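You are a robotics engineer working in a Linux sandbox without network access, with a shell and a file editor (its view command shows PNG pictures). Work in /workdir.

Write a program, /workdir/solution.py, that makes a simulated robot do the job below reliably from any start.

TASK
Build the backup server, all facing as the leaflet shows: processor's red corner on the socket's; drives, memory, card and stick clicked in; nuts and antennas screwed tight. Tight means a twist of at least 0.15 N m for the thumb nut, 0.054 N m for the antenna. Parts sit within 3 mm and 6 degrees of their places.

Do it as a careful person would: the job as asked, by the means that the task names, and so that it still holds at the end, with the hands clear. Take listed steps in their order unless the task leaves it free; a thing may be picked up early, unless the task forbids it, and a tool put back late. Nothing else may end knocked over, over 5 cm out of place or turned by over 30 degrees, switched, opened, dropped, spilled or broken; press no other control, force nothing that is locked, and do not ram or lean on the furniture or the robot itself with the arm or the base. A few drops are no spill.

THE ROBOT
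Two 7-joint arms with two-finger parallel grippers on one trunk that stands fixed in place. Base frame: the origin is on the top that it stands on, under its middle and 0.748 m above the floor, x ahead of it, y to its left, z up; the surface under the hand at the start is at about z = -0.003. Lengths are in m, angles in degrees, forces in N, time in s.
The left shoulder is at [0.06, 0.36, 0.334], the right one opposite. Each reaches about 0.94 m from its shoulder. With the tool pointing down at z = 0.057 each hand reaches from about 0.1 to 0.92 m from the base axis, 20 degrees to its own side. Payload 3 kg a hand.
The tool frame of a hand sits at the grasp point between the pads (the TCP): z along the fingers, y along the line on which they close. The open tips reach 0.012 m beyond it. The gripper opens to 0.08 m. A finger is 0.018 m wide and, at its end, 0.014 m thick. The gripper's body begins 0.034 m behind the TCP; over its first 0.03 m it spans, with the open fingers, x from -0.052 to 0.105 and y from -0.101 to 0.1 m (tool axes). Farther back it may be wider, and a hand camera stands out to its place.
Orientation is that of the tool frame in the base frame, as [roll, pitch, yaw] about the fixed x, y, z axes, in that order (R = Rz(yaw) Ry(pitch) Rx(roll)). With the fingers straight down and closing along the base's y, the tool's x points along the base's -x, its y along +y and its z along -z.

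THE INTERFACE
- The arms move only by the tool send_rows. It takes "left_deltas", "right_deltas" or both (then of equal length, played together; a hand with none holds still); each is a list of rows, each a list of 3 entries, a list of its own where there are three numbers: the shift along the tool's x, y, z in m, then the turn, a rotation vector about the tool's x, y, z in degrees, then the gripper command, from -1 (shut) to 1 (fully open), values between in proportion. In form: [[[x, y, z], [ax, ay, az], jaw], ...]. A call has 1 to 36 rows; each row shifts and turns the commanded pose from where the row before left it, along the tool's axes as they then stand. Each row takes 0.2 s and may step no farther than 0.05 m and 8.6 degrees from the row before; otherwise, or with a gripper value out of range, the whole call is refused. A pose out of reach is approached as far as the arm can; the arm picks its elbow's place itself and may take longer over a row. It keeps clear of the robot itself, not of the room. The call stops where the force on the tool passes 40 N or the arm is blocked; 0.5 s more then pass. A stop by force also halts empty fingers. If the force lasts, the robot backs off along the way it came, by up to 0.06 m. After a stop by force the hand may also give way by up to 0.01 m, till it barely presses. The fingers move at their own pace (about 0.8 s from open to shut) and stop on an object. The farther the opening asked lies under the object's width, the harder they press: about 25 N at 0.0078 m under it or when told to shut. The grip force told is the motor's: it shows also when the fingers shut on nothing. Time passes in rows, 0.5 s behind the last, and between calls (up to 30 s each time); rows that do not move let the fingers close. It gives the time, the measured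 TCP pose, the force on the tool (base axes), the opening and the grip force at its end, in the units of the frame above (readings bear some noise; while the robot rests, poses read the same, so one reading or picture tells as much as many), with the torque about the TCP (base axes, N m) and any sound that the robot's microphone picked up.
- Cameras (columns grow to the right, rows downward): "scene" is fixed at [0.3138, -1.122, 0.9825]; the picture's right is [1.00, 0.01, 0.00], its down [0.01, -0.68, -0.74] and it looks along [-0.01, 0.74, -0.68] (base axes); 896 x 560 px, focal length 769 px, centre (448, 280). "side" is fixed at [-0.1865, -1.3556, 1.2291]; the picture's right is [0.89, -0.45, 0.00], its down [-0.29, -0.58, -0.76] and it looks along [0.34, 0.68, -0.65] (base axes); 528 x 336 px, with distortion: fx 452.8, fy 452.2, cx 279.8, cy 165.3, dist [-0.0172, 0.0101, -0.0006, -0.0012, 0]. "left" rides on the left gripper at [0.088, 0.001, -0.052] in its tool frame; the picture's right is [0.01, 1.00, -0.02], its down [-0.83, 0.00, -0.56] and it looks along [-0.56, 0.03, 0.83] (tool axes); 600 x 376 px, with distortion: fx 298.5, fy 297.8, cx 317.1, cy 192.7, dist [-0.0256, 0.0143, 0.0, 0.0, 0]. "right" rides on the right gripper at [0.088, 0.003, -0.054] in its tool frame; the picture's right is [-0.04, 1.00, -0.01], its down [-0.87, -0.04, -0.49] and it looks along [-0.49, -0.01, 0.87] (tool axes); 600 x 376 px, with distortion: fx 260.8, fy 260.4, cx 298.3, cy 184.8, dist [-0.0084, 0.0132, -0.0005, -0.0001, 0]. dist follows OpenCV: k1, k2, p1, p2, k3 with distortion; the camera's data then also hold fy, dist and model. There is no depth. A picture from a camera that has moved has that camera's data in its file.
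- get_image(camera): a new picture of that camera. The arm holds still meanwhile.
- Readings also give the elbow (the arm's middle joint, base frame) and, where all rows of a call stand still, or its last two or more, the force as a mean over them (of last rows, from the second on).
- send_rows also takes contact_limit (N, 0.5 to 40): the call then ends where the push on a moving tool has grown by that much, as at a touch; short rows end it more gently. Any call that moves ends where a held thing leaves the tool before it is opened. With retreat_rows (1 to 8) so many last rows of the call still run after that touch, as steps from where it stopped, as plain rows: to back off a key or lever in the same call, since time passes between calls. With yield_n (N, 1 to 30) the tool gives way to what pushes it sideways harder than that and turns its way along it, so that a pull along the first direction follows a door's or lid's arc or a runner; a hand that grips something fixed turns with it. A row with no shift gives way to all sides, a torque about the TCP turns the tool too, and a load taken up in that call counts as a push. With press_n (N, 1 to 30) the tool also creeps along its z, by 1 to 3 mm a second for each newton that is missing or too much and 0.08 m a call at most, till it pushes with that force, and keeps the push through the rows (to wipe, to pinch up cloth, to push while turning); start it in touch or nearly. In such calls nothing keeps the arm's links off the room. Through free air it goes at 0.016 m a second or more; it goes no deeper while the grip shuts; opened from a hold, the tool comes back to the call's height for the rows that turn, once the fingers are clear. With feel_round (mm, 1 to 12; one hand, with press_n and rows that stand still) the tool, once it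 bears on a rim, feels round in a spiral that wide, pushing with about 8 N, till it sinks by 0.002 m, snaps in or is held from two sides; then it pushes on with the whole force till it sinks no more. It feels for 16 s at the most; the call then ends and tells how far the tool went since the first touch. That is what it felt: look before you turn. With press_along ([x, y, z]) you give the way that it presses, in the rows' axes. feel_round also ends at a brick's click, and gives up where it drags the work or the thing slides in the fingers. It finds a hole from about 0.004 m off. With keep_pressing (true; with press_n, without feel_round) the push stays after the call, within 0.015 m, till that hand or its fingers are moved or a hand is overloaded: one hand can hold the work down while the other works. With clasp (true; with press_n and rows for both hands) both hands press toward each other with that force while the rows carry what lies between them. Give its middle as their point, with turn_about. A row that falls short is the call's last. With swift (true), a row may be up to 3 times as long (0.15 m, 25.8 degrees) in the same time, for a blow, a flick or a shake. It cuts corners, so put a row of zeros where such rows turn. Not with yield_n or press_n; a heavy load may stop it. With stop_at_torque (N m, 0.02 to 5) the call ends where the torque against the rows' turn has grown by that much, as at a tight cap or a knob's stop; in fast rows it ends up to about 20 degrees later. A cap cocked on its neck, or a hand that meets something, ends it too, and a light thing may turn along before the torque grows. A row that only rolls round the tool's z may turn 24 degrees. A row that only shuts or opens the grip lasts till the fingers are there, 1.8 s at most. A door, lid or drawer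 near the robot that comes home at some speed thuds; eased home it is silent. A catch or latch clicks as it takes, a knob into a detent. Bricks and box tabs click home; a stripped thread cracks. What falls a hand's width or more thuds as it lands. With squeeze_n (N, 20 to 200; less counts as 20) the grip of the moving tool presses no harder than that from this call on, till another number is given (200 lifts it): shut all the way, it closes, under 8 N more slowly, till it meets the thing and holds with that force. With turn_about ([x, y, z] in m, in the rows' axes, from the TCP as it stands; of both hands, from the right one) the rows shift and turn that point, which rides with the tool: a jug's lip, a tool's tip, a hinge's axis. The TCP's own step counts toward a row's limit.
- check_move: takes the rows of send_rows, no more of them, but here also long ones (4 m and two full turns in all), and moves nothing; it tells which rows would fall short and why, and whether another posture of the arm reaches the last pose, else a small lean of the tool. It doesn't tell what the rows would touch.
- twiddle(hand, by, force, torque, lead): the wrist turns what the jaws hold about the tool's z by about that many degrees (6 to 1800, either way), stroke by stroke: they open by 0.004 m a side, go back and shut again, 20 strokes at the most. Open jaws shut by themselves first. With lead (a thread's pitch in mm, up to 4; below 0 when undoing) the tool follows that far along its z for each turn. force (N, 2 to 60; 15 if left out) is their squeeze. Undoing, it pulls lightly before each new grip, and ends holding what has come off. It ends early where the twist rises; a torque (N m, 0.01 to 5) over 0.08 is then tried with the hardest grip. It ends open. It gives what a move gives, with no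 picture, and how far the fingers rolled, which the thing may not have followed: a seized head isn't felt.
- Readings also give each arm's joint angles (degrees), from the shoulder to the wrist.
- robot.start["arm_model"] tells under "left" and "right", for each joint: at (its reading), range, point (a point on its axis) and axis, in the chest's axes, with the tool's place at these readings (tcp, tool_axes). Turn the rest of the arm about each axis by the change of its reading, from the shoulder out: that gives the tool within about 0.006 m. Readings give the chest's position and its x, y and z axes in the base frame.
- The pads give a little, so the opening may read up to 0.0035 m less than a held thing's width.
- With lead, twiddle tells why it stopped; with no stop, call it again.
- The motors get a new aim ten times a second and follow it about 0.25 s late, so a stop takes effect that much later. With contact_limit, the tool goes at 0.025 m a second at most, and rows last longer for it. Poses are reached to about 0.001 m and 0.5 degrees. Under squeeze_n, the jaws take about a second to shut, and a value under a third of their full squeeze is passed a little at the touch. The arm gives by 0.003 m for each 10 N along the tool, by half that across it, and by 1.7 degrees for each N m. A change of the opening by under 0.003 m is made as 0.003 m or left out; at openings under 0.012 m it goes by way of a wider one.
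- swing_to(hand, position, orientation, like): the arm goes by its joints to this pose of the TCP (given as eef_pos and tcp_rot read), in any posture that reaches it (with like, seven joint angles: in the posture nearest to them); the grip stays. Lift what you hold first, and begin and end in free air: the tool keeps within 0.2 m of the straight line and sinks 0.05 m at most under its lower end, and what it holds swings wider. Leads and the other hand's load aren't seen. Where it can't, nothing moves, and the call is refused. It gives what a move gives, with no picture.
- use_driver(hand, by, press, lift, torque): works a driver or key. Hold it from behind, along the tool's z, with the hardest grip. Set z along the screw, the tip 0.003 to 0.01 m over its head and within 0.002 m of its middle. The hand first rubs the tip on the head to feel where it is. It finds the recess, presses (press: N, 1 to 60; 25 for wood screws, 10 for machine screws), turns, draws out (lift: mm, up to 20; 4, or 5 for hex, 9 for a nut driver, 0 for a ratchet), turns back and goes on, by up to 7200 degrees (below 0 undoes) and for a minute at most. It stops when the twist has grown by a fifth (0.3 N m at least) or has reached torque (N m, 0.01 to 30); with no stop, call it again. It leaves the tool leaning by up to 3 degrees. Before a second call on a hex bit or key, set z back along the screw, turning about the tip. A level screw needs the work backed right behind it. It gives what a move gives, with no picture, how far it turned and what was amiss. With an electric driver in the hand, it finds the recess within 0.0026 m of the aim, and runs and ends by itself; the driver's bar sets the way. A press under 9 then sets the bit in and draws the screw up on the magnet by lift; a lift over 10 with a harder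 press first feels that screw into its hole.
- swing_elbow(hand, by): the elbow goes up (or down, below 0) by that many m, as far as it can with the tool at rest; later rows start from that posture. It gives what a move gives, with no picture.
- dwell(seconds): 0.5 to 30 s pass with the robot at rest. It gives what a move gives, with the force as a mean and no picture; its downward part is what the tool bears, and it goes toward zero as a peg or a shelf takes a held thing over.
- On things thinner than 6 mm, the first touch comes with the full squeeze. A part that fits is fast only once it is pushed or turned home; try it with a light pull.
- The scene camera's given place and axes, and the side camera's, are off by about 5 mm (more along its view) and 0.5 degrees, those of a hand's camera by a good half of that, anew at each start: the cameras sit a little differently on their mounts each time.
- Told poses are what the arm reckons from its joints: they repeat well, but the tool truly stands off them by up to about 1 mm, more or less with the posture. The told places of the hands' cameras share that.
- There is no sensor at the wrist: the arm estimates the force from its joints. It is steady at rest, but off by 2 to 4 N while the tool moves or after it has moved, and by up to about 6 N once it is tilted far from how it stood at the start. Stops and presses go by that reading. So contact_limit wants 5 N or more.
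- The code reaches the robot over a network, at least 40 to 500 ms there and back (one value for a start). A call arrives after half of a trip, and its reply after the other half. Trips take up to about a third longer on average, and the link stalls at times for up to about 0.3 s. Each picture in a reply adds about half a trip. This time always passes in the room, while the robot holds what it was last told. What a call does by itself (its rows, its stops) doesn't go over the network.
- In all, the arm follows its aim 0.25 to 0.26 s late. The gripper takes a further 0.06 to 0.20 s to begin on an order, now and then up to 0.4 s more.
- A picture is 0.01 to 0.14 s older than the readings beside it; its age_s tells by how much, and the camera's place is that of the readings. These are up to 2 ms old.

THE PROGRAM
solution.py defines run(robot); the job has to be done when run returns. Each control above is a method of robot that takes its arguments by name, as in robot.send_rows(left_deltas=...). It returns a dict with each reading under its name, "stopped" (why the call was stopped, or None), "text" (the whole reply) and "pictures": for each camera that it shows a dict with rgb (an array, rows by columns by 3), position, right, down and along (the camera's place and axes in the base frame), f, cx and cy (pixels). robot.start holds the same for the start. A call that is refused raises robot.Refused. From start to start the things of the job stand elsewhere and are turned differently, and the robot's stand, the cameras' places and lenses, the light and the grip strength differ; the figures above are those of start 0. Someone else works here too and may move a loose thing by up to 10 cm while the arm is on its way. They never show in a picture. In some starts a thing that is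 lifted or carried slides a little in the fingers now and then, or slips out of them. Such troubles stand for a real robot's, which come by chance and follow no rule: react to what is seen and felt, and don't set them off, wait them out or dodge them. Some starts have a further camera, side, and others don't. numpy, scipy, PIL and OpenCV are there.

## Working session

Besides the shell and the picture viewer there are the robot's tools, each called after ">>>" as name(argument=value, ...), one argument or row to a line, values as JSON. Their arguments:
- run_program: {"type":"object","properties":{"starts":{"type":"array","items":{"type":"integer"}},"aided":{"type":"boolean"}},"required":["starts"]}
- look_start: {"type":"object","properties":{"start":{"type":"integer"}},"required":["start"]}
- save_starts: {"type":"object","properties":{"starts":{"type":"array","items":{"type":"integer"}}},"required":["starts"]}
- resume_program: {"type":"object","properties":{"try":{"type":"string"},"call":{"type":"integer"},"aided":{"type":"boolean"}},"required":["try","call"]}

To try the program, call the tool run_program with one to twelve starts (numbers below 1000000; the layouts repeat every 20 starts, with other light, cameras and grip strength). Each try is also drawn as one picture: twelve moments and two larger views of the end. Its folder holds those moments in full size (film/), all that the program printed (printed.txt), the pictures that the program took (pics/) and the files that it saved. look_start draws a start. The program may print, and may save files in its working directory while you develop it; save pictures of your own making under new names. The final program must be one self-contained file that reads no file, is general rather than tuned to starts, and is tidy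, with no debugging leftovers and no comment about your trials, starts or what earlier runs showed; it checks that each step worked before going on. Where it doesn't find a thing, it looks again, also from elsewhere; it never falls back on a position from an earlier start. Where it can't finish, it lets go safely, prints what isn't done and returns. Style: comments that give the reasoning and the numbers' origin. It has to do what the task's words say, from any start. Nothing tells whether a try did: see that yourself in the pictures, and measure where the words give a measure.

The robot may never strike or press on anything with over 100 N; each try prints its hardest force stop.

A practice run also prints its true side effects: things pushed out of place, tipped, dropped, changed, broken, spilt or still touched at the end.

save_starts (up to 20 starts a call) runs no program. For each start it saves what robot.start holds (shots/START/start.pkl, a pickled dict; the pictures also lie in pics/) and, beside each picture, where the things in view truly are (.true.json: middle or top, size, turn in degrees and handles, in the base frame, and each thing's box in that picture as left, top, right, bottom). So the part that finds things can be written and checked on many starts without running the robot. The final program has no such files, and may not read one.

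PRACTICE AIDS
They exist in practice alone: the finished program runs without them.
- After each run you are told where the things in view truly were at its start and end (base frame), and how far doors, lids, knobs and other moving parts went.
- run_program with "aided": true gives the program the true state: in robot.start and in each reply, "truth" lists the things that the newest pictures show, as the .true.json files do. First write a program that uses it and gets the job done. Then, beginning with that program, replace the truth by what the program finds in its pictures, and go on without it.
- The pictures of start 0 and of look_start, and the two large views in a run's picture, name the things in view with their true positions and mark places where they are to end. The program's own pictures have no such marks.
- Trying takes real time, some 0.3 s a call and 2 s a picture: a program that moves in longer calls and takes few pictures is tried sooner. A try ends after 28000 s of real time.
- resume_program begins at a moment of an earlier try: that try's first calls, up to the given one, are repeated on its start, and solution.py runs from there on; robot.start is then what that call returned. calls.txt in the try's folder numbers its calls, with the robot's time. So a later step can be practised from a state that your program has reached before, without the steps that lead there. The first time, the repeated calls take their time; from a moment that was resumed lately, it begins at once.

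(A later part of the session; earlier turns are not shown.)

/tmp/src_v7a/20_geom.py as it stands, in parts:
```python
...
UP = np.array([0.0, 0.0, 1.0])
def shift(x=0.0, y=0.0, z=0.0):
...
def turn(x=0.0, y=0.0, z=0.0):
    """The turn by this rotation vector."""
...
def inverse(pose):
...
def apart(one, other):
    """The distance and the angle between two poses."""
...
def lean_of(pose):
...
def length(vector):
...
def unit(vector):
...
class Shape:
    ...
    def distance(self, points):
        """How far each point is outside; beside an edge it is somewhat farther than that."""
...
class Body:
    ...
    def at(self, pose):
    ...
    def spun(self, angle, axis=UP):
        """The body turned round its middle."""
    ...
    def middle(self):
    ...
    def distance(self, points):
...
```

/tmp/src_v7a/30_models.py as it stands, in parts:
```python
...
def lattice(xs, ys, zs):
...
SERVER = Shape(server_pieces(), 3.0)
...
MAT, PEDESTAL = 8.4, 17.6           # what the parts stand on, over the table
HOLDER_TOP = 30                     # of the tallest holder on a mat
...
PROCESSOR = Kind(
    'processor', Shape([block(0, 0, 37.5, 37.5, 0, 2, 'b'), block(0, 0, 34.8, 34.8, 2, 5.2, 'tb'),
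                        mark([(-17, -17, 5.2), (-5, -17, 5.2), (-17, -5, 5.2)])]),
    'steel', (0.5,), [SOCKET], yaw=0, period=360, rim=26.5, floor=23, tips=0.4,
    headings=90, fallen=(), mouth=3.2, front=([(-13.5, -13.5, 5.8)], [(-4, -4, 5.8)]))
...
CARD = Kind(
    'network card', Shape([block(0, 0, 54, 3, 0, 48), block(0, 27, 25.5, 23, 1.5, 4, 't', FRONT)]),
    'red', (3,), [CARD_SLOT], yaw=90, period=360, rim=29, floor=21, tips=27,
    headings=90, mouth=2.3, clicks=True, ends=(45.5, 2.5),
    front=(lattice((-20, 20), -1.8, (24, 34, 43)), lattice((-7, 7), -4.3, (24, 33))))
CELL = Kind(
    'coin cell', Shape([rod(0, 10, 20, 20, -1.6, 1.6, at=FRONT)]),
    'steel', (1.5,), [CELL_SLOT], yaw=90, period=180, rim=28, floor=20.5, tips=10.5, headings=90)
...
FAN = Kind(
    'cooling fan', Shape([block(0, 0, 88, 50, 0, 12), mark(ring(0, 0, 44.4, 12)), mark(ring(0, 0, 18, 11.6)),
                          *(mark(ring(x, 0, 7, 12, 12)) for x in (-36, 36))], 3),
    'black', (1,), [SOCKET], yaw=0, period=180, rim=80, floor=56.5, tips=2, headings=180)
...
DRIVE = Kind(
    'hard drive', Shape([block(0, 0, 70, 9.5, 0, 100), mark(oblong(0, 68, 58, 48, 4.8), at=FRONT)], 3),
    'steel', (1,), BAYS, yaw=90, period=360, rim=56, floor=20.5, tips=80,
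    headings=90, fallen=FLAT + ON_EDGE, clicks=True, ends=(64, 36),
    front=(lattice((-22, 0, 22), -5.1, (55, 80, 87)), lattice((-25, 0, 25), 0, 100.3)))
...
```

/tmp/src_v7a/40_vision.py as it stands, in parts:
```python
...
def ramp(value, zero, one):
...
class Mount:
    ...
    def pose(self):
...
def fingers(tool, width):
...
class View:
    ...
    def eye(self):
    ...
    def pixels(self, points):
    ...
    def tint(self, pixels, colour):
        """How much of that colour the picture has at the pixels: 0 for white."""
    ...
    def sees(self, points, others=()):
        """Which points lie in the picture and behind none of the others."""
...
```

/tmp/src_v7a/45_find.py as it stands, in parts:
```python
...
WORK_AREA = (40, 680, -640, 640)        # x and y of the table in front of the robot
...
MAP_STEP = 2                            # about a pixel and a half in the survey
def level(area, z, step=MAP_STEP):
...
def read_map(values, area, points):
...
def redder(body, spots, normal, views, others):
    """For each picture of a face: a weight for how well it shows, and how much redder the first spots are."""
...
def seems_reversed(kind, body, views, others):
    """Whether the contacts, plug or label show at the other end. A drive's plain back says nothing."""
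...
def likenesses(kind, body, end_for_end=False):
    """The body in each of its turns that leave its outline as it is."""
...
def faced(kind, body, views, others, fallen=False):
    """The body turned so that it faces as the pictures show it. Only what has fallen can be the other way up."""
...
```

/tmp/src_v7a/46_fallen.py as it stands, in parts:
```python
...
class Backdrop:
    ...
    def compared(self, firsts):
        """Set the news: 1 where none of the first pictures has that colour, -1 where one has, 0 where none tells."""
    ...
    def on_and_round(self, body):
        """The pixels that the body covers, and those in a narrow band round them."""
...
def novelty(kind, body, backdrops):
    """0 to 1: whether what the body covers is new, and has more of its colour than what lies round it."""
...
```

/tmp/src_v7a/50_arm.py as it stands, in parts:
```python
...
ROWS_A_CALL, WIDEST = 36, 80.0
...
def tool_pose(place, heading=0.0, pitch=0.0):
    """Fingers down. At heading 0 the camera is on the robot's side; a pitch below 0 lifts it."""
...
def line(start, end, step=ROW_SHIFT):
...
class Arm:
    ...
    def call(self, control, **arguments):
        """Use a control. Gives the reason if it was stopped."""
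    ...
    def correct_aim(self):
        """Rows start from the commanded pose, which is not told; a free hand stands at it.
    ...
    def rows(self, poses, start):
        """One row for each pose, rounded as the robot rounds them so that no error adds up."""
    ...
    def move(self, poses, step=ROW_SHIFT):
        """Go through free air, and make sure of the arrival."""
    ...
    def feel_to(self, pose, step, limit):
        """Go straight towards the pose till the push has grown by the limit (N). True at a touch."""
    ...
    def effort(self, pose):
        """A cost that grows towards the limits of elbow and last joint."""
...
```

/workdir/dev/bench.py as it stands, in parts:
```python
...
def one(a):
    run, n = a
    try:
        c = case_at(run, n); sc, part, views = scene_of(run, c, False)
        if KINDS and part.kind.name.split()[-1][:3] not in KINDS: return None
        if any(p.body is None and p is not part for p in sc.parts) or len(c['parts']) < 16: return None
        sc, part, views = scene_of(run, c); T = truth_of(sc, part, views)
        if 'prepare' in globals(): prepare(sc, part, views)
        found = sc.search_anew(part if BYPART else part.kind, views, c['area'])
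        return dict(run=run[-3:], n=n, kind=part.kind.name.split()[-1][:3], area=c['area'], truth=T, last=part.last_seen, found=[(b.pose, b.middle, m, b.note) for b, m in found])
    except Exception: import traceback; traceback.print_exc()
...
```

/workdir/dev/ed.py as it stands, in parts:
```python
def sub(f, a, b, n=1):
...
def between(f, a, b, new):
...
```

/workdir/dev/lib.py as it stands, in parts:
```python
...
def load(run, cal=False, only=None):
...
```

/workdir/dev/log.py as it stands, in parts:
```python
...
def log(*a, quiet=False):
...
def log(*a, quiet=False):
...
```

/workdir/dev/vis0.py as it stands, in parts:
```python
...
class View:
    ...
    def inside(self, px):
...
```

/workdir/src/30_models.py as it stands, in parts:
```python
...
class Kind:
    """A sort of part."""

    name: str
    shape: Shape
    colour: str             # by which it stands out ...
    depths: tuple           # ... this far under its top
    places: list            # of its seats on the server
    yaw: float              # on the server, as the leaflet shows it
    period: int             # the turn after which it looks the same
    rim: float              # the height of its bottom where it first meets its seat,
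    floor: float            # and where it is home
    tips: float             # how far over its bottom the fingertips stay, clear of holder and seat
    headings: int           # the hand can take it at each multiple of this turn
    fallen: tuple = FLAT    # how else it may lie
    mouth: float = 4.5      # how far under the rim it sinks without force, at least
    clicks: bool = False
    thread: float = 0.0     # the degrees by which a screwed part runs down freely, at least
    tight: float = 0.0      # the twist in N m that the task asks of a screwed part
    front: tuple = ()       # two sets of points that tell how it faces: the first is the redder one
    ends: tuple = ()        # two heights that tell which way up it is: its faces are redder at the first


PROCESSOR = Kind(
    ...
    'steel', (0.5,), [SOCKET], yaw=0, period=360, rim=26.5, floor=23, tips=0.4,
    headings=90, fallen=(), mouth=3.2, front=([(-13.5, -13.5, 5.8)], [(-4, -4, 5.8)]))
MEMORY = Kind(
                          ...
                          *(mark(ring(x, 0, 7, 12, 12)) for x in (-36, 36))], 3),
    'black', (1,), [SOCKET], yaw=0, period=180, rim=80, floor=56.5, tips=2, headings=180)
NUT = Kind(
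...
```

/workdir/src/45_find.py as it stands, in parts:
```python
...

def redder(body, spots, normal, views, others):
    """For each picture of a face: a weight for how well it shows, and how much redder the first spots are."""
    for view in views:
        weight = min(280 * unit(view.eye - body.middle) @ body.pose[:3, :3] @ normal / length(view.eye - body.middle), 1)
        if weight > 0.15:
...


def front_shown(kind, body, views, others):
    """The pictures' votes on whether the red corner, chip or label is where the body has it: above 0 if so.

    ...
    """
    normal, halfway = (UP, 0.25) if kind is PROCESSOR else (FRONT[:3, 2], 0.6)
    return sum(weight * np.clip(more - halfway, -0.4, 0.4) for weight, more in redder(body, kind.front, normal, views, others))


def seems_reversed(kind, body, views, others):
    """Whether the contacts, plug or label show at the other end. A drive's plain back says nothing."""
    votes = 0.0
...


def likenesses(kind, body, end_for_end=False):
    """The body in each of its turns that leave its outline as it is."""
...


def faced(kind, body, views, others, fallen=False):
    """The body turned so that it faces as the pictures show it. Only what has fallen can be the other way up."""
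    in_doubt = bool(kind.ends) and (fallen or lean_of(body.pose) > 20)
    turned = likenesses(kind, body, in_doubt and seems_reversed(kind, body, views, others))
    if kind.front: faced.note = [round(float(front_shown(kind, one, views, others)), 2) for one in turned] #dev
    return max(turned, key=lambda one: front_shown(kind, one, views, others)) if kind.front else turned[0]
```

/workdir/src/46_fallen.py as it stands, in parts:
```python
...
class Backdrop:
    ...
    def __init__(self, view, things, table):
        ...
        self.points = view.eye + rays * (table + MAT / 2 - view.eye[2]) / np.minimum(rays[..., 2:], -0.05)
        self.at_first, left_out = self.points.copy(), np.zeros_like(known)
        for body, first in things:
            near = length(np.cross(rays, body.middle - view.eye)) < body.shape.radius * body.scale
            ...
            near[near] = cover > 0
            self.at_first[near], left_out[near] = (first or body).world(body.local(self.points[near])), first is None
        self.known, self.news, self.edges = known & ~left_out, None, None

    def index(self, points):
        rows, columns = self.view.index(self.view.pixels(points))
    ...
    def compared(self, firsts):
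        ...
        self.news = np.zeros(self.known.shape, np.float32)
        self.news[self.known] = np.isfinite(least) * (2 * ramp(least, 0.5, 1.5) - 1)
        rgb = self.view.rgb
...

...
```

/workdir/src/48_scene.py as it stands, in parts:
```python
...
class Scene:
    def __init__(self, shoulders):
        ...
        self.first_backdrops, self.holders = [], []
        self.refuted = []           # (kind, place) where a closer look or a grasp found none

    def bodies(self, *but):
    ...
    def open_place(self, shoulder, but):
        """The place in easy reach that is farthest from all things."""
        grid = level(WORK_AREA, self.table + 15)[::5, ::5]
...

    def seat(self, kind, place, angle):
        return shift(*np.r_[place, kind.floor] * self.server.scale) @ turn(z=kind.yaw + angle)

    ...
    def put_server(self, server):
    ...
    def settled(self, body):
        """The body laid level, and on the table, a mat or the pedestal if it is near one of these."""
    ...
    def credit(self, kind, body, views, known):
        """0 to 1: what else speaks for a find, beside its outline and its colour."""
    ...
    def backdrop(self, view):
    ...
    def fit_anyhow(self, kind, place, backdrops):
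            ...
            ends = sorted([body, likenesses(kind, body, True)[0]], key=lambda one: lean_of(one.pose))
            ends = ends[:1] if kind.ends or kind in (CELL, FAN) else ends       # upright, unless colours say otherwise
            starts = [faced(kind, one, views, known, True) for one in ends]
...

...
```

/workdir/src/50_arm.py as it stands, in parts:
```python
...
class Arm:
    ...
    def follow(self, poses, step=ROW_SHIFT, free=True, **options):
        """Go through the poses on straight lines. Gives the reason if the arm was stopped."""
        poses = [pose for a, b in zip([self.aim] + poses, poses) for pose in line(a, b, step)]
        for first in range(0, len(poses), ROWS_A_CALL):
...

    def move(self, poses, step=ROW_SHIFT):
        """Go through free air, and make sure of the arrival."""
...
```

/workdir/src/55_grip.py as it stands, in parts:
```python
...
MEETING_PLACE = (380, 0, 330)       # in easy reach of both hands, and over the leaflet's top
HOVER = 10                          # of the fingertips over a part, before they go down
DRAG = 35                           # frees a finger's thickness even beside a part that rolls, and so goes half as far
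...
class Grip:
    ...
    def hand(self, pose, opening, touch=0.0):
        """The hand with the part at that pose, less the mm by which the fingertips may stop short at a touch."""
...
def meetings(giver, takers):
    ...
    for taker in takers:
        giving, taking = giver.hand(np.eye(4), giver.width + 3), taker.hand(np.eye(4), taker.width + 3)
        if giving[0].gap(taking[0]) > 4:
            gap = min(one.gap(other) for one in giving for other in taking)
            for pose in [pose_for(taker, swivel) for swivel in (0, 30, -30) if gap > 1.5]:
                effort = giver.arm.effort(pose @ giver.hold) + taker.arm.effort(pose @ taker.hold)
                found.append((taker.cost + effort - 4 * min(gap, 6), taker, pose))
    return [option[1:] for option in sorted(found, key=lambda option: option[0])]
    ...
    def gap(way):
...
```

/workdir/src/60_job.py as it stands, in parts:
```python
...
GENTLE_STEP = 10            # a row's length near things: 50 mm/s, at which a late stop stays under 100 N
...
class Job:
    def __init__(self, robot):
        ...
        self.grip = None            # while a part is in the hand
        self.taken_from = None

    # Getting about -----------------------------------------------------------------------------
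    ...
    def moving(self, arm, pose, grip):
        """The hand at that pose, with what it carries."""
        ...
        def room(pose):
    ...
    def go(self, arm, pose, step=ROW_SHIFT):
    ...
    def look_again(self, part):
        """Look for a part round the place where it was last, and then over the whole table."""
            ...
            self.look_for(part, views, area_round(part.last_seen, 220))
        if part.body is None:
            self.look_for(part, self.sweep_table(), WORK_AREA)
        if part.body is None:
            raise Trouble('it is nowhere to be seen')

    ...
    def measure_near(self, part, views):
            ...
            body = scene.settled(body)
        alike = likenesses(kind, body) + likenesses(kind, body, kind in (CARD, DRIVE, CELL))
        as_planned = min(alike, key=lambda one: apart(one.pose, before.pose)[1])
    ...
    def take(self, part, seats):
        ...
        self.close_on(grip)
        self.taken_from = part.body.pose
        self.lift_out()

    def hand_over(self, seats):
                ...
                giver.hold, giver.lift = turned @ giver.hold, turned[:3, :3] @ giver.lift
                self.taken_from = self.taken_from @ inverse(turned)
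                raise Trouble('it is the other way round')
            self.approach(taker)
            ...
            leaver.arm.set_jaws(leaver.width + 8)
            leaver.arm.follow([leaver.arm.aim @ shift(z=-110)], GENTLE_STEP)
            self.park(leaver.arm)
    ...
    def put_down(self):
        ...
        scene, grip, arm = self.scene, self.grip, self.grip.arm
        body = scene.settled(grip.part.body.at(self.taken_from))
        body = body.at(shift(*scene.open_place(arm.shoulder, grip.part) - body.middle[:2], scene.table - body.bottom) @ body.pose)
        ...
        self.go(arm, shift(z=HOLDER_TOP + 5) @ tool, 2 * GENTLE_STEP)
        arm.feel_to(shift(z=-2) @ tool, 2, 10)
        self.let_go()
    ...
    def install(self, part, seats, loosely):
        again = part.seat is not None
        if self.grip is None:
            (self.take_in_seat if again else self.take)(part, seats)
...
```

View /workdir/v/a.png

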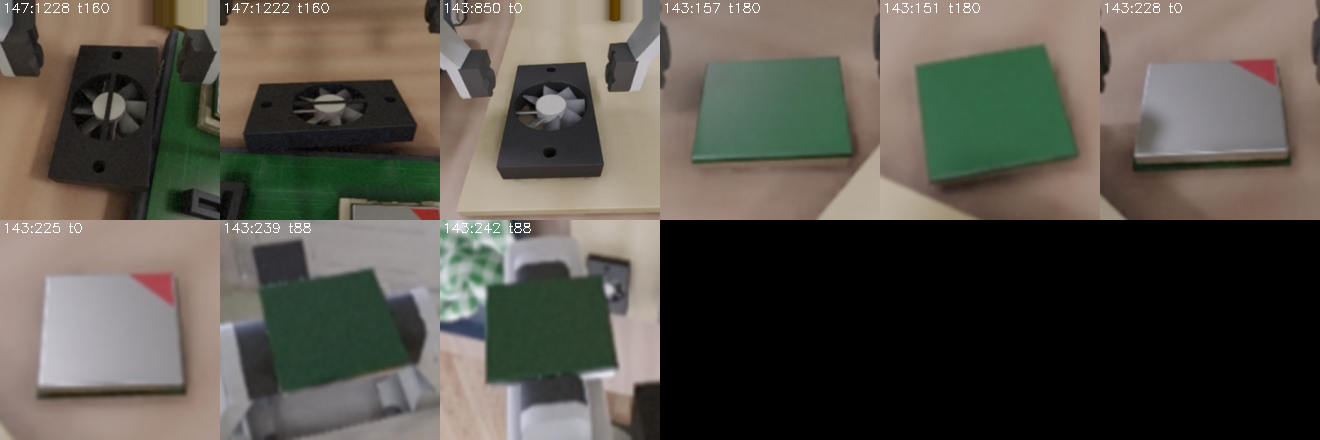

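```bash
cd /workdir && cp -r src /tmp/src_v7 && cat dev/ed.py && cat > /tmp/e.py <<'E'
exec(open('/workdir/dev/ed.py').read())
# undersides
sub('30', """    ends: tuple = ()        # two heights that tell which way up it is: its faces are redder at the first
""", """    ends: tuple = ()        # two heights that tell which way up it is: its faces are redder at the first
    underside: tuple = ()   # a colour, where its underside alone has that, and where to compare with (else with white)
""")
sub('30', "front=([(-13.5, -13.5, 5.8)], [(-4, -4, 5.8)]))", """front=([(-13.5, -13.5, 5.8)], [(-4, -4, 5.8)]),
    underside=('green', lattice((-6, 6), (-6, 6), 5.8)))""")
sub('30', "floor=56.5, tips=2, headings=180)", """floor=56.5, tips=2, headings=180,
    underside=('black', lattice((-4, 0, 4), 0, 12.2), lattice((-3, 0, 3), (-5.5, 5.5), 12.2)))      # a strut over its hub""")
between('45', "def redder(", "def front_shown", '''def tinted(body, colour, spots, normal, views, others):
    """For each picture of a face: a weight for how well it shows, and how much more of the colour the first spots have."""
    for view in views:
        weight = min(280 * unit(view.eye - body.middle) @ body.pose[:3, :3] @ normal / length(view.eye - body.middle), 1)
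        if weight > 0.15:
            tints = [view.tint(view.pixels(points[None]), colour)[0, view.sees(points, [body, *others])]
                     for points in map(body.world, spots)]
            if all(map(len, tints)):
                yield weight, np.median(tints[0]) - sum(map(np.median, tints[1:]))


''')
sub('45', "    return sum(weight * np.clip(more - halfway, -0.4, 0.4) for weight, more in redder(body, kind.front, normal, views, others))",
 "    return sum(weight * np.clip(more - halfway, -0.4, 0.4)\n               for weight, more in tinted(body, 'red', kind.front, normal, views, others))")
between('45', "def seems_reversed(", "def likenesses", '''def reversal_shown(kind, body, views, others):
    """The votes for an underside on the body's top, or its contacts, plug or label at its other end."""
    if kind.underside:
        return sum(weight * np.clip(more - 0.2, -0.3, 0.3)
                   for weight, more in tinted(body, kind.underside[0], kind.underside[1:], UP, views, others))
    votes = 0.0
    for side in (-1, 1) if kind.ends else ():
        spots = [lattice(kind.shape.high[0] * np.linspace(-0.5, 0.5, 5), side * (kind.shape.high[1] + 0.3), height)
                 for height in kind.ends]
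        votes -= sum(weight * more for weight, more in tinted(body, 'red', spots, (0, side, 0), views, others)
                     if abs(more) > 0.3)                # a drive's plain back says nothing
    return votes


''')
between('45', "    in_doubt = bool(kind.ends)", "    if kind.front: faced.note", '''    ways_up = [likenesses(kind, body, end_for_end) for end_for_end in {False, fallen or lean_of(body.pose) > 20}]
    turned = min(ways_up, key=lambda turned: reversal_shown(kind, turned[0], views, others))
''')
sub('48', "ends = ends[:1] if kind.ends or kind in (CELL, FAN) else ends       # upright", "ends = ends[:1] if kind.ends or kind.underside or kind is CELL else ends    # upright")
sub('60', "kind in (CARD, DRIVE, CELL))", "kind in (CARD, DRIVE, CELL, FAN, PROCESSOR))")
# following in several calls
between('50', "        poses = [pose for a, b in zip([self.aim] + poses, poses) for pose in line(a, b, step)]", "    def move(", '''        while poses:
            poses = [pose for a, b in zip([self.aim] + poses, poses) for pose in line(a, b, step)]
            (rows, aim), poses = self.rows(poses[:ROWS_A_CALL], self.aim), poses[ROWS_A_CALL:]
            stopped = self.call('send_rows', **{self.name + '_deltas': rows}, **options)
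            if stopped:
                return stopped
            self.aim = aim
            if free:
                self.correct_aim()
            if poses and (apart(self.aim, aim) > (6, 2.5)).any():
                return 'the hand fell short'
        return None

''')
# putting down
between('60', "        body = scene.settled(grip.part.body.at(self.taken_from))", "        arm.feel_to(shift(z=-2) @ tool, 2, 10)", '''        body = scene.settled(grip.part.body.at(tool_pose((0, 0, 500)) @ inverse(grip.hold)))
        body = body.at(shift(*scene.open_place(arm.shoulder, grip.part) - body.middle[:2], scene.table - body.bottom) @ body.pose)
        log('  open place', body.middle.round()) #dev
        tool = min((body.spun(angle).pose @ grip.hold for angle in range(0, 360, 30)), key=lambda tool: arm.effort(tool)
                   - 10 * scene.room(self.moving(arm, shift(z=MAT) @ tool, grip), grip.part))
        self.go(arm, shift(z=HOLDER_TOP + 5) @ tool, GENTLE_STEP)
''')
sub('60', "        self.taken_from = None\n", "")
sub('60', "        self.taken_from = part.body.pose\n", "        part.seat = None\n")
sub('60', "                self.taken_from = self.taken_from @ inverse(turned)\n", "")
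sub('60', """        again = part.seat is not None
""", """        if part.body is None:
            self.look_again(part)
        again = part.seat is not None
""")
between('48', '''        """The place in easy reach that is farthest''', "    def seat(", '''        """A place in easy reach that is far from all things. The floor looks like the table, so it is well inside."""
        grid = level((200, 480, -400, 400), self.table + 15, 10)
        to_border = cv2.distanceTransform(np.uint8(self.ground > 0), cv2.DIST_L2, 3) * MAP_STEP
        rooms = [read_map(to_border, WORK_AREA, grid), 200 - abs(length((grid - shoulder)[..., :2]) - 500),
                 *(body.distance(grid) for body in self.bodies(but)), *(body.distance(grid) - 10 for body in self.holders)]
        return grid.reshape(-1, 3)[np.min(rooms, axis=0).argmax(), :2]

''')
# hand-over
sub('55', """        giving, taking = giver.hand(np.eye(4), giver.width + 3), taker.hand(np.eye(4), taker.width + 3)
""", """        giving, taking = giver.hand(np.eye(4), giver.width + 3), taker.hand(np.eye(4), taker.width + 3)
        taking += fingers(taker.hold, max(taker.width - 5, 0))  # or a giver's finger might feel like the part
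""")
sub('55', """                effort = giver.arm.effort(pose @ giver.hold) + taker.arm.effort(pose @ taker.hold)
""", """                effort = sum(grip.arm.effort(pose @ grip.hold @ shift(z=-back)) / 2
                             for grip in (giver, taker) for back in (0, PARTING))
""")
sub('55', "HOVER = 10 ", "PARTING = 80                        # how far a hand draws back from a meeting\nHOVER = 10 ")
sub('60', "shift(z=-110)", "shift(z=-PARTING)")
E
python3 /tmp/e.py; grep -n "seems_reversed\|redder(" src/* dev/*.py | head; cat /tmp/bench.txt; ls v/bench*
```

```text
def sub(f, a, b, n=1):
    f = '/workdir/' + (f if '/' in f else 'src/' + [x for x in __import__('os').listdir('/workdir/src') if x.startswith(f)][0])
    s = open(f).read(); assert s.count(a) >= 1, (f, a); assert n == 0 or s.count(a) == 1, ('many', a); open(f, 'w').write(s.replace(a, b))
def between(f, a, b, new):
    f = '/workdir/src/' + [x for x in __import__('os').listdir('/workdir/src') if x.startswith(f)][0]
    s = open(f).read(); i = s.index(a); j = s.index(b, i) if b else len(s); open(f, 'w').write(s[:i] + new + s[j:])ls: cannot access 'v/bench*': No such file or directory
```

```bash
cd /workdir && for i in $(seq 55); do [ -f v/bench_a.pk ] && break; sleep 10; done; ps aux | grep bench | head -4 | cut -c1-100; python3 dev/benchv.py a
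```

```text
agent    13293  0.0  0.0   4320  2664 ?        S    03:50   0:00 grep bench
143:1482 ant NEG 0 0 61
158:1115 ant 1 38 0 26
158:1221 ant NEG 0 0 48
143:1341 antn NEG 0 0 40
143:1405 antn NEG 0 0 37
158:1236 antn NEG 0 0 54
158:1251 antn NEG 0 0 58
142:592 cel 22 43 0 40
142:820 cel 12 46 36 38
142:946 cel NEG 0 0 55
142:1006 cel NEG 0 0 59
142:1065 cel NEG 0 34 42
142:1285 cel NEG 0 0 55
144:742 cel 7 0 37 49
144:1044 cel NEG 0 0 50
145:475 cel 32 39 28 61
145:503 cel 152 49 0 58
145:549 cel 132 0 56 54
145:639 cel 7 0 51 43
147:1040 cel 141 38 31 41
142:604 celn 22 38 40 44
142:834 celn 12 44 31 39
142:849 celn NEG 0 0 49
142:1182 celn NEG 0 0 45
142:1200 celn 304 39 30 29
144:1059 celn NEG 0 0 41
145:654 celn 7 0 43 35
145:673 celn NEG 0 35 39
147:1055 celn NEG 0 0 43
155:1123 dri NEG 0 0 49
155:738 drin 354 56 0 51
155:1138 drin NEG 0 0 59
158:721 fan NEG 0 0 66
155:251 mod 24 55 37 58
155:312 mod 74 54 44 57
155:382 mod 67 52 31 59
155:408 mod 71 55 33 59
143:1164 nut 34 73 44 72
158:753 nut NEG 0 0 64
144:147 pro 0 34 0 18
151:141 pro 14 0 17 22
147:164 pron NEG 52 0 54
151:156 pron 14 26 0 19
158:655 sin 3 57 45 53
116 right 102 place right 106 mean true 0.571 false 0.323 dist [ 27.  56.  98. 174.]
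```

```bash
cd /workdir && cat > /tmp/e.py <<'E'
exec(open('/workdir/dev/ed.py').read())
sub('46', "        self.at_first, left_out = self.points.copy(), np.zeros_like(known)\n", "        self.at_first, left_out, moved = self.points.copy(), np.zeros_like(known), np.zeros(known.shape, np.uint8)\n")
sub('46', """first is None
        self.known, self.news""", """first is None
            moved[near] = first is not None and body.shape is not SERVER and length(body.middle - first.middle) > 20
        self.slack = 1 + 2 * cv2.dilate(moved, np.ones((3, 3)))     # in another place a part is lit differently
        self.known, self.news""")
sub('46', "ramp(least, 0.5, 1.5)", "ramp(least / self.slack[self.known], 0.5, 1.5)")
sub('48', "        self.refuted = []  ", "        self.set_down = []          # the open places used so far; one may have been on a mat's edge\n        self.refuted = []  ")
sub('48', """ for body in self.holders)]
        return grid.reshape(-1, 3)[np.min(rooms, axis=0).argmax(), :2]
""", """ for body in self.holders),
                 *(length(grid - place) + 25 for place in self.set_down[-2:])]
        self.set_down.append(grid.reshape(-1, 3)[np.min(rooms, axis=0).argmax()])
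        return self.set_down[-1][:2]
""")
s = open('/workdir/dev/bench.py').read()
s = s.replace("        if 'prepare' in globals(): prepare(sc, part, views)\n", """        srv = [t for v in views for t in v.truth or [] if t['name'] == 'backup server']
        if srv and length((np.array(srv[0]['centre']) * 1e3 - sc.server.pose[:3, 3])[:2]) > 3:
            t = srv[0]; sc.put_server(sc.server.at(shift(t['centre'][0] * 1e3, t['centre'][1] * 1e3, sc.table) @ turn(z=t['yaw'])))
        B = [sc.backdrop(v).compared(sc.first_backdrops) for v in views]
        def feats(b):
            Z = [one.on_and_round(b) for one in B]
            news = [np.concatenate([one.news[z[i]] for one, z in zip(B, Z)] + [[0]]).mean() for i in (0, 1)]
            col = [np.vstack([np.log(one.colour[z[i]] + .06) for one, z in zip(B, Z)] + [np.zeros((1, 3))]) for i in (0, 1)]
            gaps = [b.gap(o) for o in sc.bodies()]
            return dict(on=news[0], round=news[1], col=[c[::max(len(c) // 200, 1)] for c in col], gap=min(gaps), hgap=min(b.gap(o) for o in sc.holders), bottom=b.bottom - sc.table, nov=novelty(part.kind, b, B), credit=sc.credit(part.kind, b, views, sc.bodies()))
        first = np.vstack([np.log(one.colour[one.on_and_round(part.first)[0] | False] + .06) for one in sc.first_backdrops] + [np.zeros((1, 3))]) if 0 else None
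""").replace("(b.pose, b.middle, m, b.note)", "(b.pose, b.middle, m, b.note, feats(b))")
open('/workdir/dev/bench.py', 'w').write(s)
E
python3 /tmp/e.py; (time python3 dev/bench.py b) > /tmp/bench.txt 2>&1; tail -5 /tmp/bench.txt
```

```text
Still running in the background as job /tmp/bash_jobs.1000/510218383707 (pid 13311).
```

```bash
cd /workdir && for i in $(seq 55); do [ -f v/bench_b.pk ] && break; sleep 10; done; cat /tmp/bench.txt | tail -4;  python3 dev/benchv.py a b
```

```text
Traceback (most recent call last):
  File "/workdir/dev/benchv.py", line 11, in <module>
    Ts = [table(n) for n in sys.argv[1:]]
          ~~~~~^^^
  File "/workdir/dev/benchv.py", line 5, in table
    for r in pickle.load(open('/workdir/v/bench_%s.pk' % name, 'rb')):
                         ~~~~^^^^^^^^^^^^^^^^^^^^^^^^^^^^^^^^^^^^^^^
FileNotFoundError: [Errno 2] No such file or directory: '/workdir/v/bench_b.pk'
```

```bash
cd /workdir; tail -4 /tmp/bench.txt;  python3 dev/benchv.py a b
```

```text
real	31m15.516s
user	60m8.523s
sys	1m25.719s
143:1482 ant NEG 0 0 61 | 0 0 61
158:1115 ant 1 38 0 26 | 38 0 26
158:1221 ant NEG 0 0 48 | 0 0 48
143:1341 antn NEG 0 0 40 | 0 0 40
143:1405 antn NEG 0 0 37 | 0 0 37
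158:1236 antn NEG 0 0 54 | 0 0 54
158:1251 antn NEG 0 0 58 | 0 0 58
142:592 cel 22 43 0 40 | 43 0 37
142:820 cel 12 46 36 38 | 46 36 37
142:946 cel NEG 0 0 55 | 0 0 65
142:1006 cel NEG 0 0 59 | 0 0 51
142:1065 cel NEG 0 34 42 | 0 34 42
142:1285 cel NEG 0 0 55 | 0 0 55
144:742 cel 7 0 37 49 | 0 37 28
144:1044 cel NEG 0 0 50 | 0 0 50
145:475 cel 32 39 28 61 | 39 28 44
145:503 cel 152 49 0 58 | 49 0 47
145:549 cel 132 0 56 54 | 0 0 54
145:639 cel 7 0 51 43 | 0 0 52
147:1040 cel 141 38 31 41 | 38 31 40
142:604 celn 22 38 40 44 | 38 40 44
142:834 celn 12 44 31 39 | 44 31 39
142:849 celn NEG 0 0 49 | 0 0 22
142:1182 celn NEG 0 0 45 | 0 0 45
142:1200 celn 304 39 30 29 | 39 30 29
144:1059 celn NEG 0 0 41 | 0 0 41
145:654 celn 7 0 43 35 | 0 15 40
145:673 celn NEG 0 35 39 | 0 0 43
147:1055 celn NEG 0 0 43 | 0 0 25
155:1123 dri NEG 0 0 49 | 0 0 49
155:738 drin 354 56 0 51 | 56 30 19
155:1138 drin NEG 0 0 59 | 0 0 59
143:878 fan 63 43 0 28 | 0 20 28
143:953 fan 26 43 0 31 | 22 0 31
158:721 fan NEG 0 0 66 | 0 0 70
143:893 fann 63 42 0 20 | 0 16 20
143:908 fann 63 44 0 21 | 0 12 21
143:968 fann 26 61 10 24 | 32 0 24
155:251 mod 24 55 37 58 | 60 0 20
155:312 mod 74 54 44 57 | 59 0 40
155:382 mod 67 52 31 59 | 56 0 14
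155:408 mod 71 55 33 59 | 59 0 40
143:1164 nut 34 73 44 72 | 73 44 27
158:753 nut NEG 0 0 64 | 0 0 64
144:147 pro 0 34 0 18 | 34 0 18
151:141 pro 14 0 17 22 | 0 27 22
147:164 pron NEG 52 0 54 | 52 0 38
151:156 pron 14 26 0 19 | 21 0 19
158:655 sin 3 57 45 53 | 57 45 53
116 right 102 place right 106 mean true 0.571 false 0.323 dist [ 27.  56.  98. 174.]
116 right 103 place right 106 mean true 0.558 false 0.297 dist [ 27.  56.  98. 174.]
```

```bash
cd /workdir && grep -n "def mark" -A8 src/20_geom.py src/30_models.py | cut -c1-170; grep -n "^FRONT\|^UPRIGHT\|^FLAT\|UPSIDE_DOWN =" src/*; cat > /tmp/f.py <<'E'
exec(open('/workdir/dev/lib.py').read())
R = pickle.load(open('/workdir/v/bench_b.pk', 'rb'))
for r in R:
    if (r['run'], r['n']) in [('143', 878), ('143', 968), ('158', 721), ('158', 753), ('142', 592), ('142', 604), ('145', 475), ('145', 549), ('145', 639), ('147', 1040), ('151', 141), ('151', 156), ('144', 147), ('144', 1044), ('158', 655), ('158', 1115)]:
        print(r['run'], r['n'], r['kind'], [(t[0].round(), t[1]) for t in r['truth']])
        d = lambda f: min([length(f[1] - t[0]) for t in r['truth']] + [999])
        F = sorted(r['found'], key=lambda f: -f[2]); F = F[:1] + [f for f in F[1:] if (d(f) < 15) != (d(F[0]) < 15)][:1]
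        for f in F: x = f[4]; print('    d%d m%.2f %s %s L%d on %.1f rd %.1f gap %.0f %.0f bot %.0f nov %.2f cr %.1f' % (d(f), f[2], np.array(f[3]), f[1].round(), lean_of(f[0]), x['on'], x['round'], x['gap'], x['hgap'], x['bottom'], x['nov'], x['credit']))
E
python3 /tmp/f.py | sed 's/array//g; s/  */ /g'
```

```text
src/20_geom.py:127:def mark(loop, *more, **named):
src/20_geom.py-128-    return Piece(None, loop, *more, **named)
src/20_geom.py-129-
src/20_geom.py-130-
src/20_geom.py-131-class Shape:
src/20_geom.py-132-    """Pieces, with points along their edges to look for in pictures."""
src/20_geom.py-133-
src/20_geom.py-134-    def __init__(self, pieces, spacing=2.0):
src/20_geom.py-135-        self.pieces = pieces
src/30_models.py:8:FRONT = turn(x=90)                  # lays a drawing in (x, height) on a part's front
src/30_models.py:10:UPRIGHT, FLAT, ON_EDGE, UPSIDE_DOWN = (turn(),), (FRONT, BACK), (turn(y=90), turn(y=-90)), (turn(x=180),)
142 592 cel [(([283., 289., 16.]), 4)]
 d0 m0.44 [0.39 0.58] [283. 290. 15.] L0 on -0.5 rd -0.6 gap 51 1 bot 8 nov 0.23 cr 1.0
 d279 m0.38 [-2. 0.5] [247. 12. 27.] L1 on -1.0 rd -1.0 gap -3 192 bot 19 nov 0.00 cr 1.0
142 604 cel [(([283., 289., 16.]), 4)]
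 d279 m0.44 [-2. 0.59] [247. 12. 27.] L1 on -1.0 rd -1.0 gap -4 192 bot 19 nov 0.00 cr 1.0
 d0 m0.39 [0.35 0.52] [283. 290. 15.] L0 on -0.4 rd -0.5 gap 51 0 bot 8 nov 0.25 cr 1.0
143 878 fan [(([255., -22., 48.]), 175)]
 d64 m0.28 [-2. 0.38] [208. -66. 41.] L3 on -0.9 rd -0.6 gap -6 138 bot 43 nov 0.00 cr 1.0
143 968 fan [(([242., 2., 49.]), 179)]
 d0 m0.33 [-1. 0.6] [242. 2. 49.] L179 on -0.1 rd -0.7 gap 1 136 bot 52 nov 0.55 cr 1.0
 d76 m0.24 [-2. 0.33] [210. -67. 50.] L2 on -0.9 rd -0.9 gap -6 138 bot 51 nov 0.00 cr 1.0
144 147 pro [(([314., 80., 24.]), 0)]
 d0 m0.35 [-2. 0.46] [314. 80. 24.] L0 on -0.5 rd -1.0 gap -0 103 bot 21 nov 0.18 cr 1.0
 d342 m0.19 [-1. 0.43] [552. 327. 28.] L154 on -0.3 rd -0.5 gap 50 193 bot 18 nov 0.43 cr 1.0
144 1044 cel [(([242., 273., 15.]), 138)]
 d336 m0.51 [-1. 0.51] [431. 551. 1.] L89 on 1.0 rd -0.0 gap 127 176 bot -0 nov 1.00 cr 1.0
145 475 cel [(([305., 93., 0.]), 82)]
 d163 m0.45 [-1. 0.63] [341. -64. 27.] L7 on 0.0 rd -0.6 gap -1 180 bot 27 nov 0.70 cr 1.0
 d0 m0.39 [0.42 0.52] [305. 93. -1.] L0 on -0.9 rd -0.9 gap 8 26 bot -0 nov 0.00 cr 1.0
145 549 cel [(([312., 98., -8.]), 90)]
 d89 m0.55 [-1. 0.55] [364. 32. 24.] L89 on 1.0 rd 0.2 gap 7 94 bot 33 nov 1.00 cr 1.0
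145 639 cel [(([313., 98., -8.]), 90)]
 d186 m0.52 [-1. 0.52] [362. -83. -6.] L89 on 0.3 rd 0.1 gap -3 201 bot -6 nov 1.00 cr 1.0
147 1040 cel [(([493., 45., -4.]), 90)]
 d246 m0.40 [-1. 0.45] [ 323. -134. 4.] L89 on 0.8 rd 0.1 gap -5 64 bot -0 nov 0.89 cr 1.0
 d1 m0.39 [0.55 0.52] [492. 45. -4.] L90 on -0.4 rd -1.0 gap 61 197 bot 0 nov 0.30 cr 1.0
151 141 pro [(([218., -6., 25.]), 0)]
 d12 m0.28 [-1. 0.33] [216. 6. 29.] L90 on 0.2 rd -0.8 gap -1 76 bot 16 nov 0.91 cr 0.9
 d258 m0.22 [-1. 0.43] [127. 233. 62.] L103 on -0.1 rd -0.7 gap 8 25 bot 47 nov 0.56 cr 0.9
151 156 pro [(([218., -6., 25.]), 0)]
 d1 m0.21 [-1. 0.46] [217. -7. 26.] L0 on -0.2 rd -0.8 gap 0 89 bot 28 nov 0.46 cr 1.0
 d92 m0.19 [-2. 0.26] [193. -95. 15.] L1 on -1.0 rd -0.9 gap -2 177 bot 17 nov 0.00 cr 1.0
158 655 sin [(([383., 298., 13.]), 0)]
 d0 m0.57 [0.55 0.76] [383. 298. 13.] L0 on -0.3 rd -1.0 gap 38 55 bot 8 nov 0.36 cr 1.0
 d233 m0.53 [-1. 0.53] [594. 239. 93.] L62 on 0.5 rd -0.4 gap 43 213 bot 52 nov 1.00 cr 1.0
158 721 fan []
 d999 m0.70 [-1. 0.7] [412. 60. -3.] L180 on 0.8 rd -0.8 gap 1 55 bot -0 nov 1.00 cr 1.0
158 753 nut []
 d999 m0.65 [0.88 0.65] [403. 106. -0.] L0 on 0.5 rd -0.8 gap 11 50 bot 0 nov 1.00 cr 1.0
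158 1115 ant [(([ 301., -133., 73.]), 0)]
 d2 m0.39 [-2. 0.44] [ 302. -133. 71.] L0 on 0.4 rd -0.9 gap -4 111 bot 31 nov 0.88 cr 1.0
 d245 m0.27 [0.19 0.44] [ 407. -344. 6.] L90 on -0.9 rd -0.9 gap 13 8 bot 8 nov 0.00 cr 1.0
```

```bash
cd /workdir && cat > /tmp/g.py <<'E'
exec(open('/workdir/dev/lib.py').read())
R = [r for r in pickle.load(open('/workdir/v/bench_b.pk', 'rb')) if r['truth'] and not (r['kind'] == 'ant' and r['n'] > 1200)]
rows = []
for r in R:
    for f in r['found']:
        d = min(length(f[1] - t[0]) for t in r['truth']); x = f[4]
        typ = 'any' if f[3][0] == -1 else 'seat' if f[3][0] == -2 else 'level'
        rows.append(dict(r=r, d=d, typ=typ, m=f[2], score=f[3][1], sup=min(x['gap'], x['hgap'], x['bottom'] - MAT), dist=length((f[1] - r['last'])[:2]) if r['last'] is not None else 0, **x))
for typ in ('any', 'seat', 'level'):
    for name, sel in (('true', lambda q: q['d'] < 6 and q['m'] > .3), ('false', lambda q: q['d'] > 30 and q['m'] > .3)):
        Q = [q for q in rows if q['typ'] == typ and sel(q)]
        print(typ, name, len(Q), *['%s %s' % (k, np.percentile([q[k] for q in Q], [3, 25, 75, 97]).round(2 if k in ('on', 'round', 'score') else 0)) for k in ('score', 'on', 'round', 'sup', 'gap')])
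def ev(w):
    ok = 0; marg = []; neg = []
    for r in R:
        Q = [q for q in rows if q['r'] is r]; a = r['area']
        t = max([w(q) for q in Q if q['d'] < 6] + [0]); f = max([w(q) for q in Q if q['d'] >= 30] + [0]); n = max([w(q) for q in Q if q['d'] >= 6] + [0])
        if any(a[0] < t_[0][0] < a[1] and a[2] < t_[0][1] < a[3] for t_ in r['truth']): ok += t > max(n, .32); marg.append(t - f)
        neg.append(f)
    print(ok, len(marg), np.percentile(marg, [5, 10, 25, 50]), np.percentile(neg, [50, 75, 90, 97]))
ev(lambda q: q['m'])
def w(q, a=1, b=1, c=1, d=1):
    m = q['m']
    if q['typ'] == 'seat' and a: m = q['score'] * q['credit'] * ramp(q['on'], -1.2, -0.5)
    if q['typ'] == 'any': m *= (1 - .6 * b * ramp(q['sup'], 5, 15)) * (1 - .4 * c * ramp(q['round'], -.4, .2))
    return m * (1 - .25 * d * ramp(q['dist'], 50, 200))
for k in np.eye(4): ev(lambda q: w(q, *k))
ev(w)
E
python3 /tmp/g.py | sed 's/  */ /g'
```

```text
any true 127 score [0.42 0.58 0.72 0.78] on [-0.12 0.4 0.86 0.98] round [-1. -0.91 -0.72 -0.31] sup [-9. -8. -1. 1.] gap [-4. -0. 25. 54.]
any false 73 score [0.32 0.39 0.53 0.67] on [0. 0.26 0.84 0.98] round [-0.75 -0.51 0.07 0.57] sup [-27. -8. 23. 74.] gap [ -7. -2. 51. 129.]
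seat true 21 score [0.41 0.54 0.7 0.73] on [-0.52 -0.36 0.53 0.71] round [-0.97 -0.93 -0.79 -0.74] sup [-5. -5. -0. 0.] gap [-5. -5. -0. 0.]
seat false 28 score [0.41 0.47 0.58 0.64] on [-0.99 -0.99 -0.93 -0.45] round [-0.99 -0.99 -0.87 -0.42] sup [-5. -4. -3. -3.] gap [-5. -4. -3. -3.]
level true 123 score [0.31 0.43 0.65 0.8 ] on [-0.48 0.36 0.88 0.98] round [-1. -0.96 -0.66 -0.31] sup [-9. -8. -1. -0.] gap [-1. 10. 37. 60.]
level false 28 score [0.32 0.35 0.51 0.59] on [-0.82 0.9 0.99 0.99] round [-0.84 0.05 0.63 0.69] sup [-9. -8. -0. -0.] gap [ 13. 30. 83. 123.]
97 110 [-0.22 -0.02 0.16 0.32] [0.27 0.37 0.44 0.53]
97 110 [-0.19 0.05 0.23 0.39] [0.23 0.32 0.41 0.53]
97 110 [-0.21 -0.02 0.2 0.34] [0.25 0.35 0.44 0.52]
98 110 [-0.22 0.01 0.2 0.33] [0.26 0.32 0.41 0.48]
95 110 [-0.21 -0. 0.2 0.36] [0.22 0.29 0.4 0.49]
99 110 [-0.14 0.13 0.31 0.43] [0.15 0.24 0.3 0.4 ]
```

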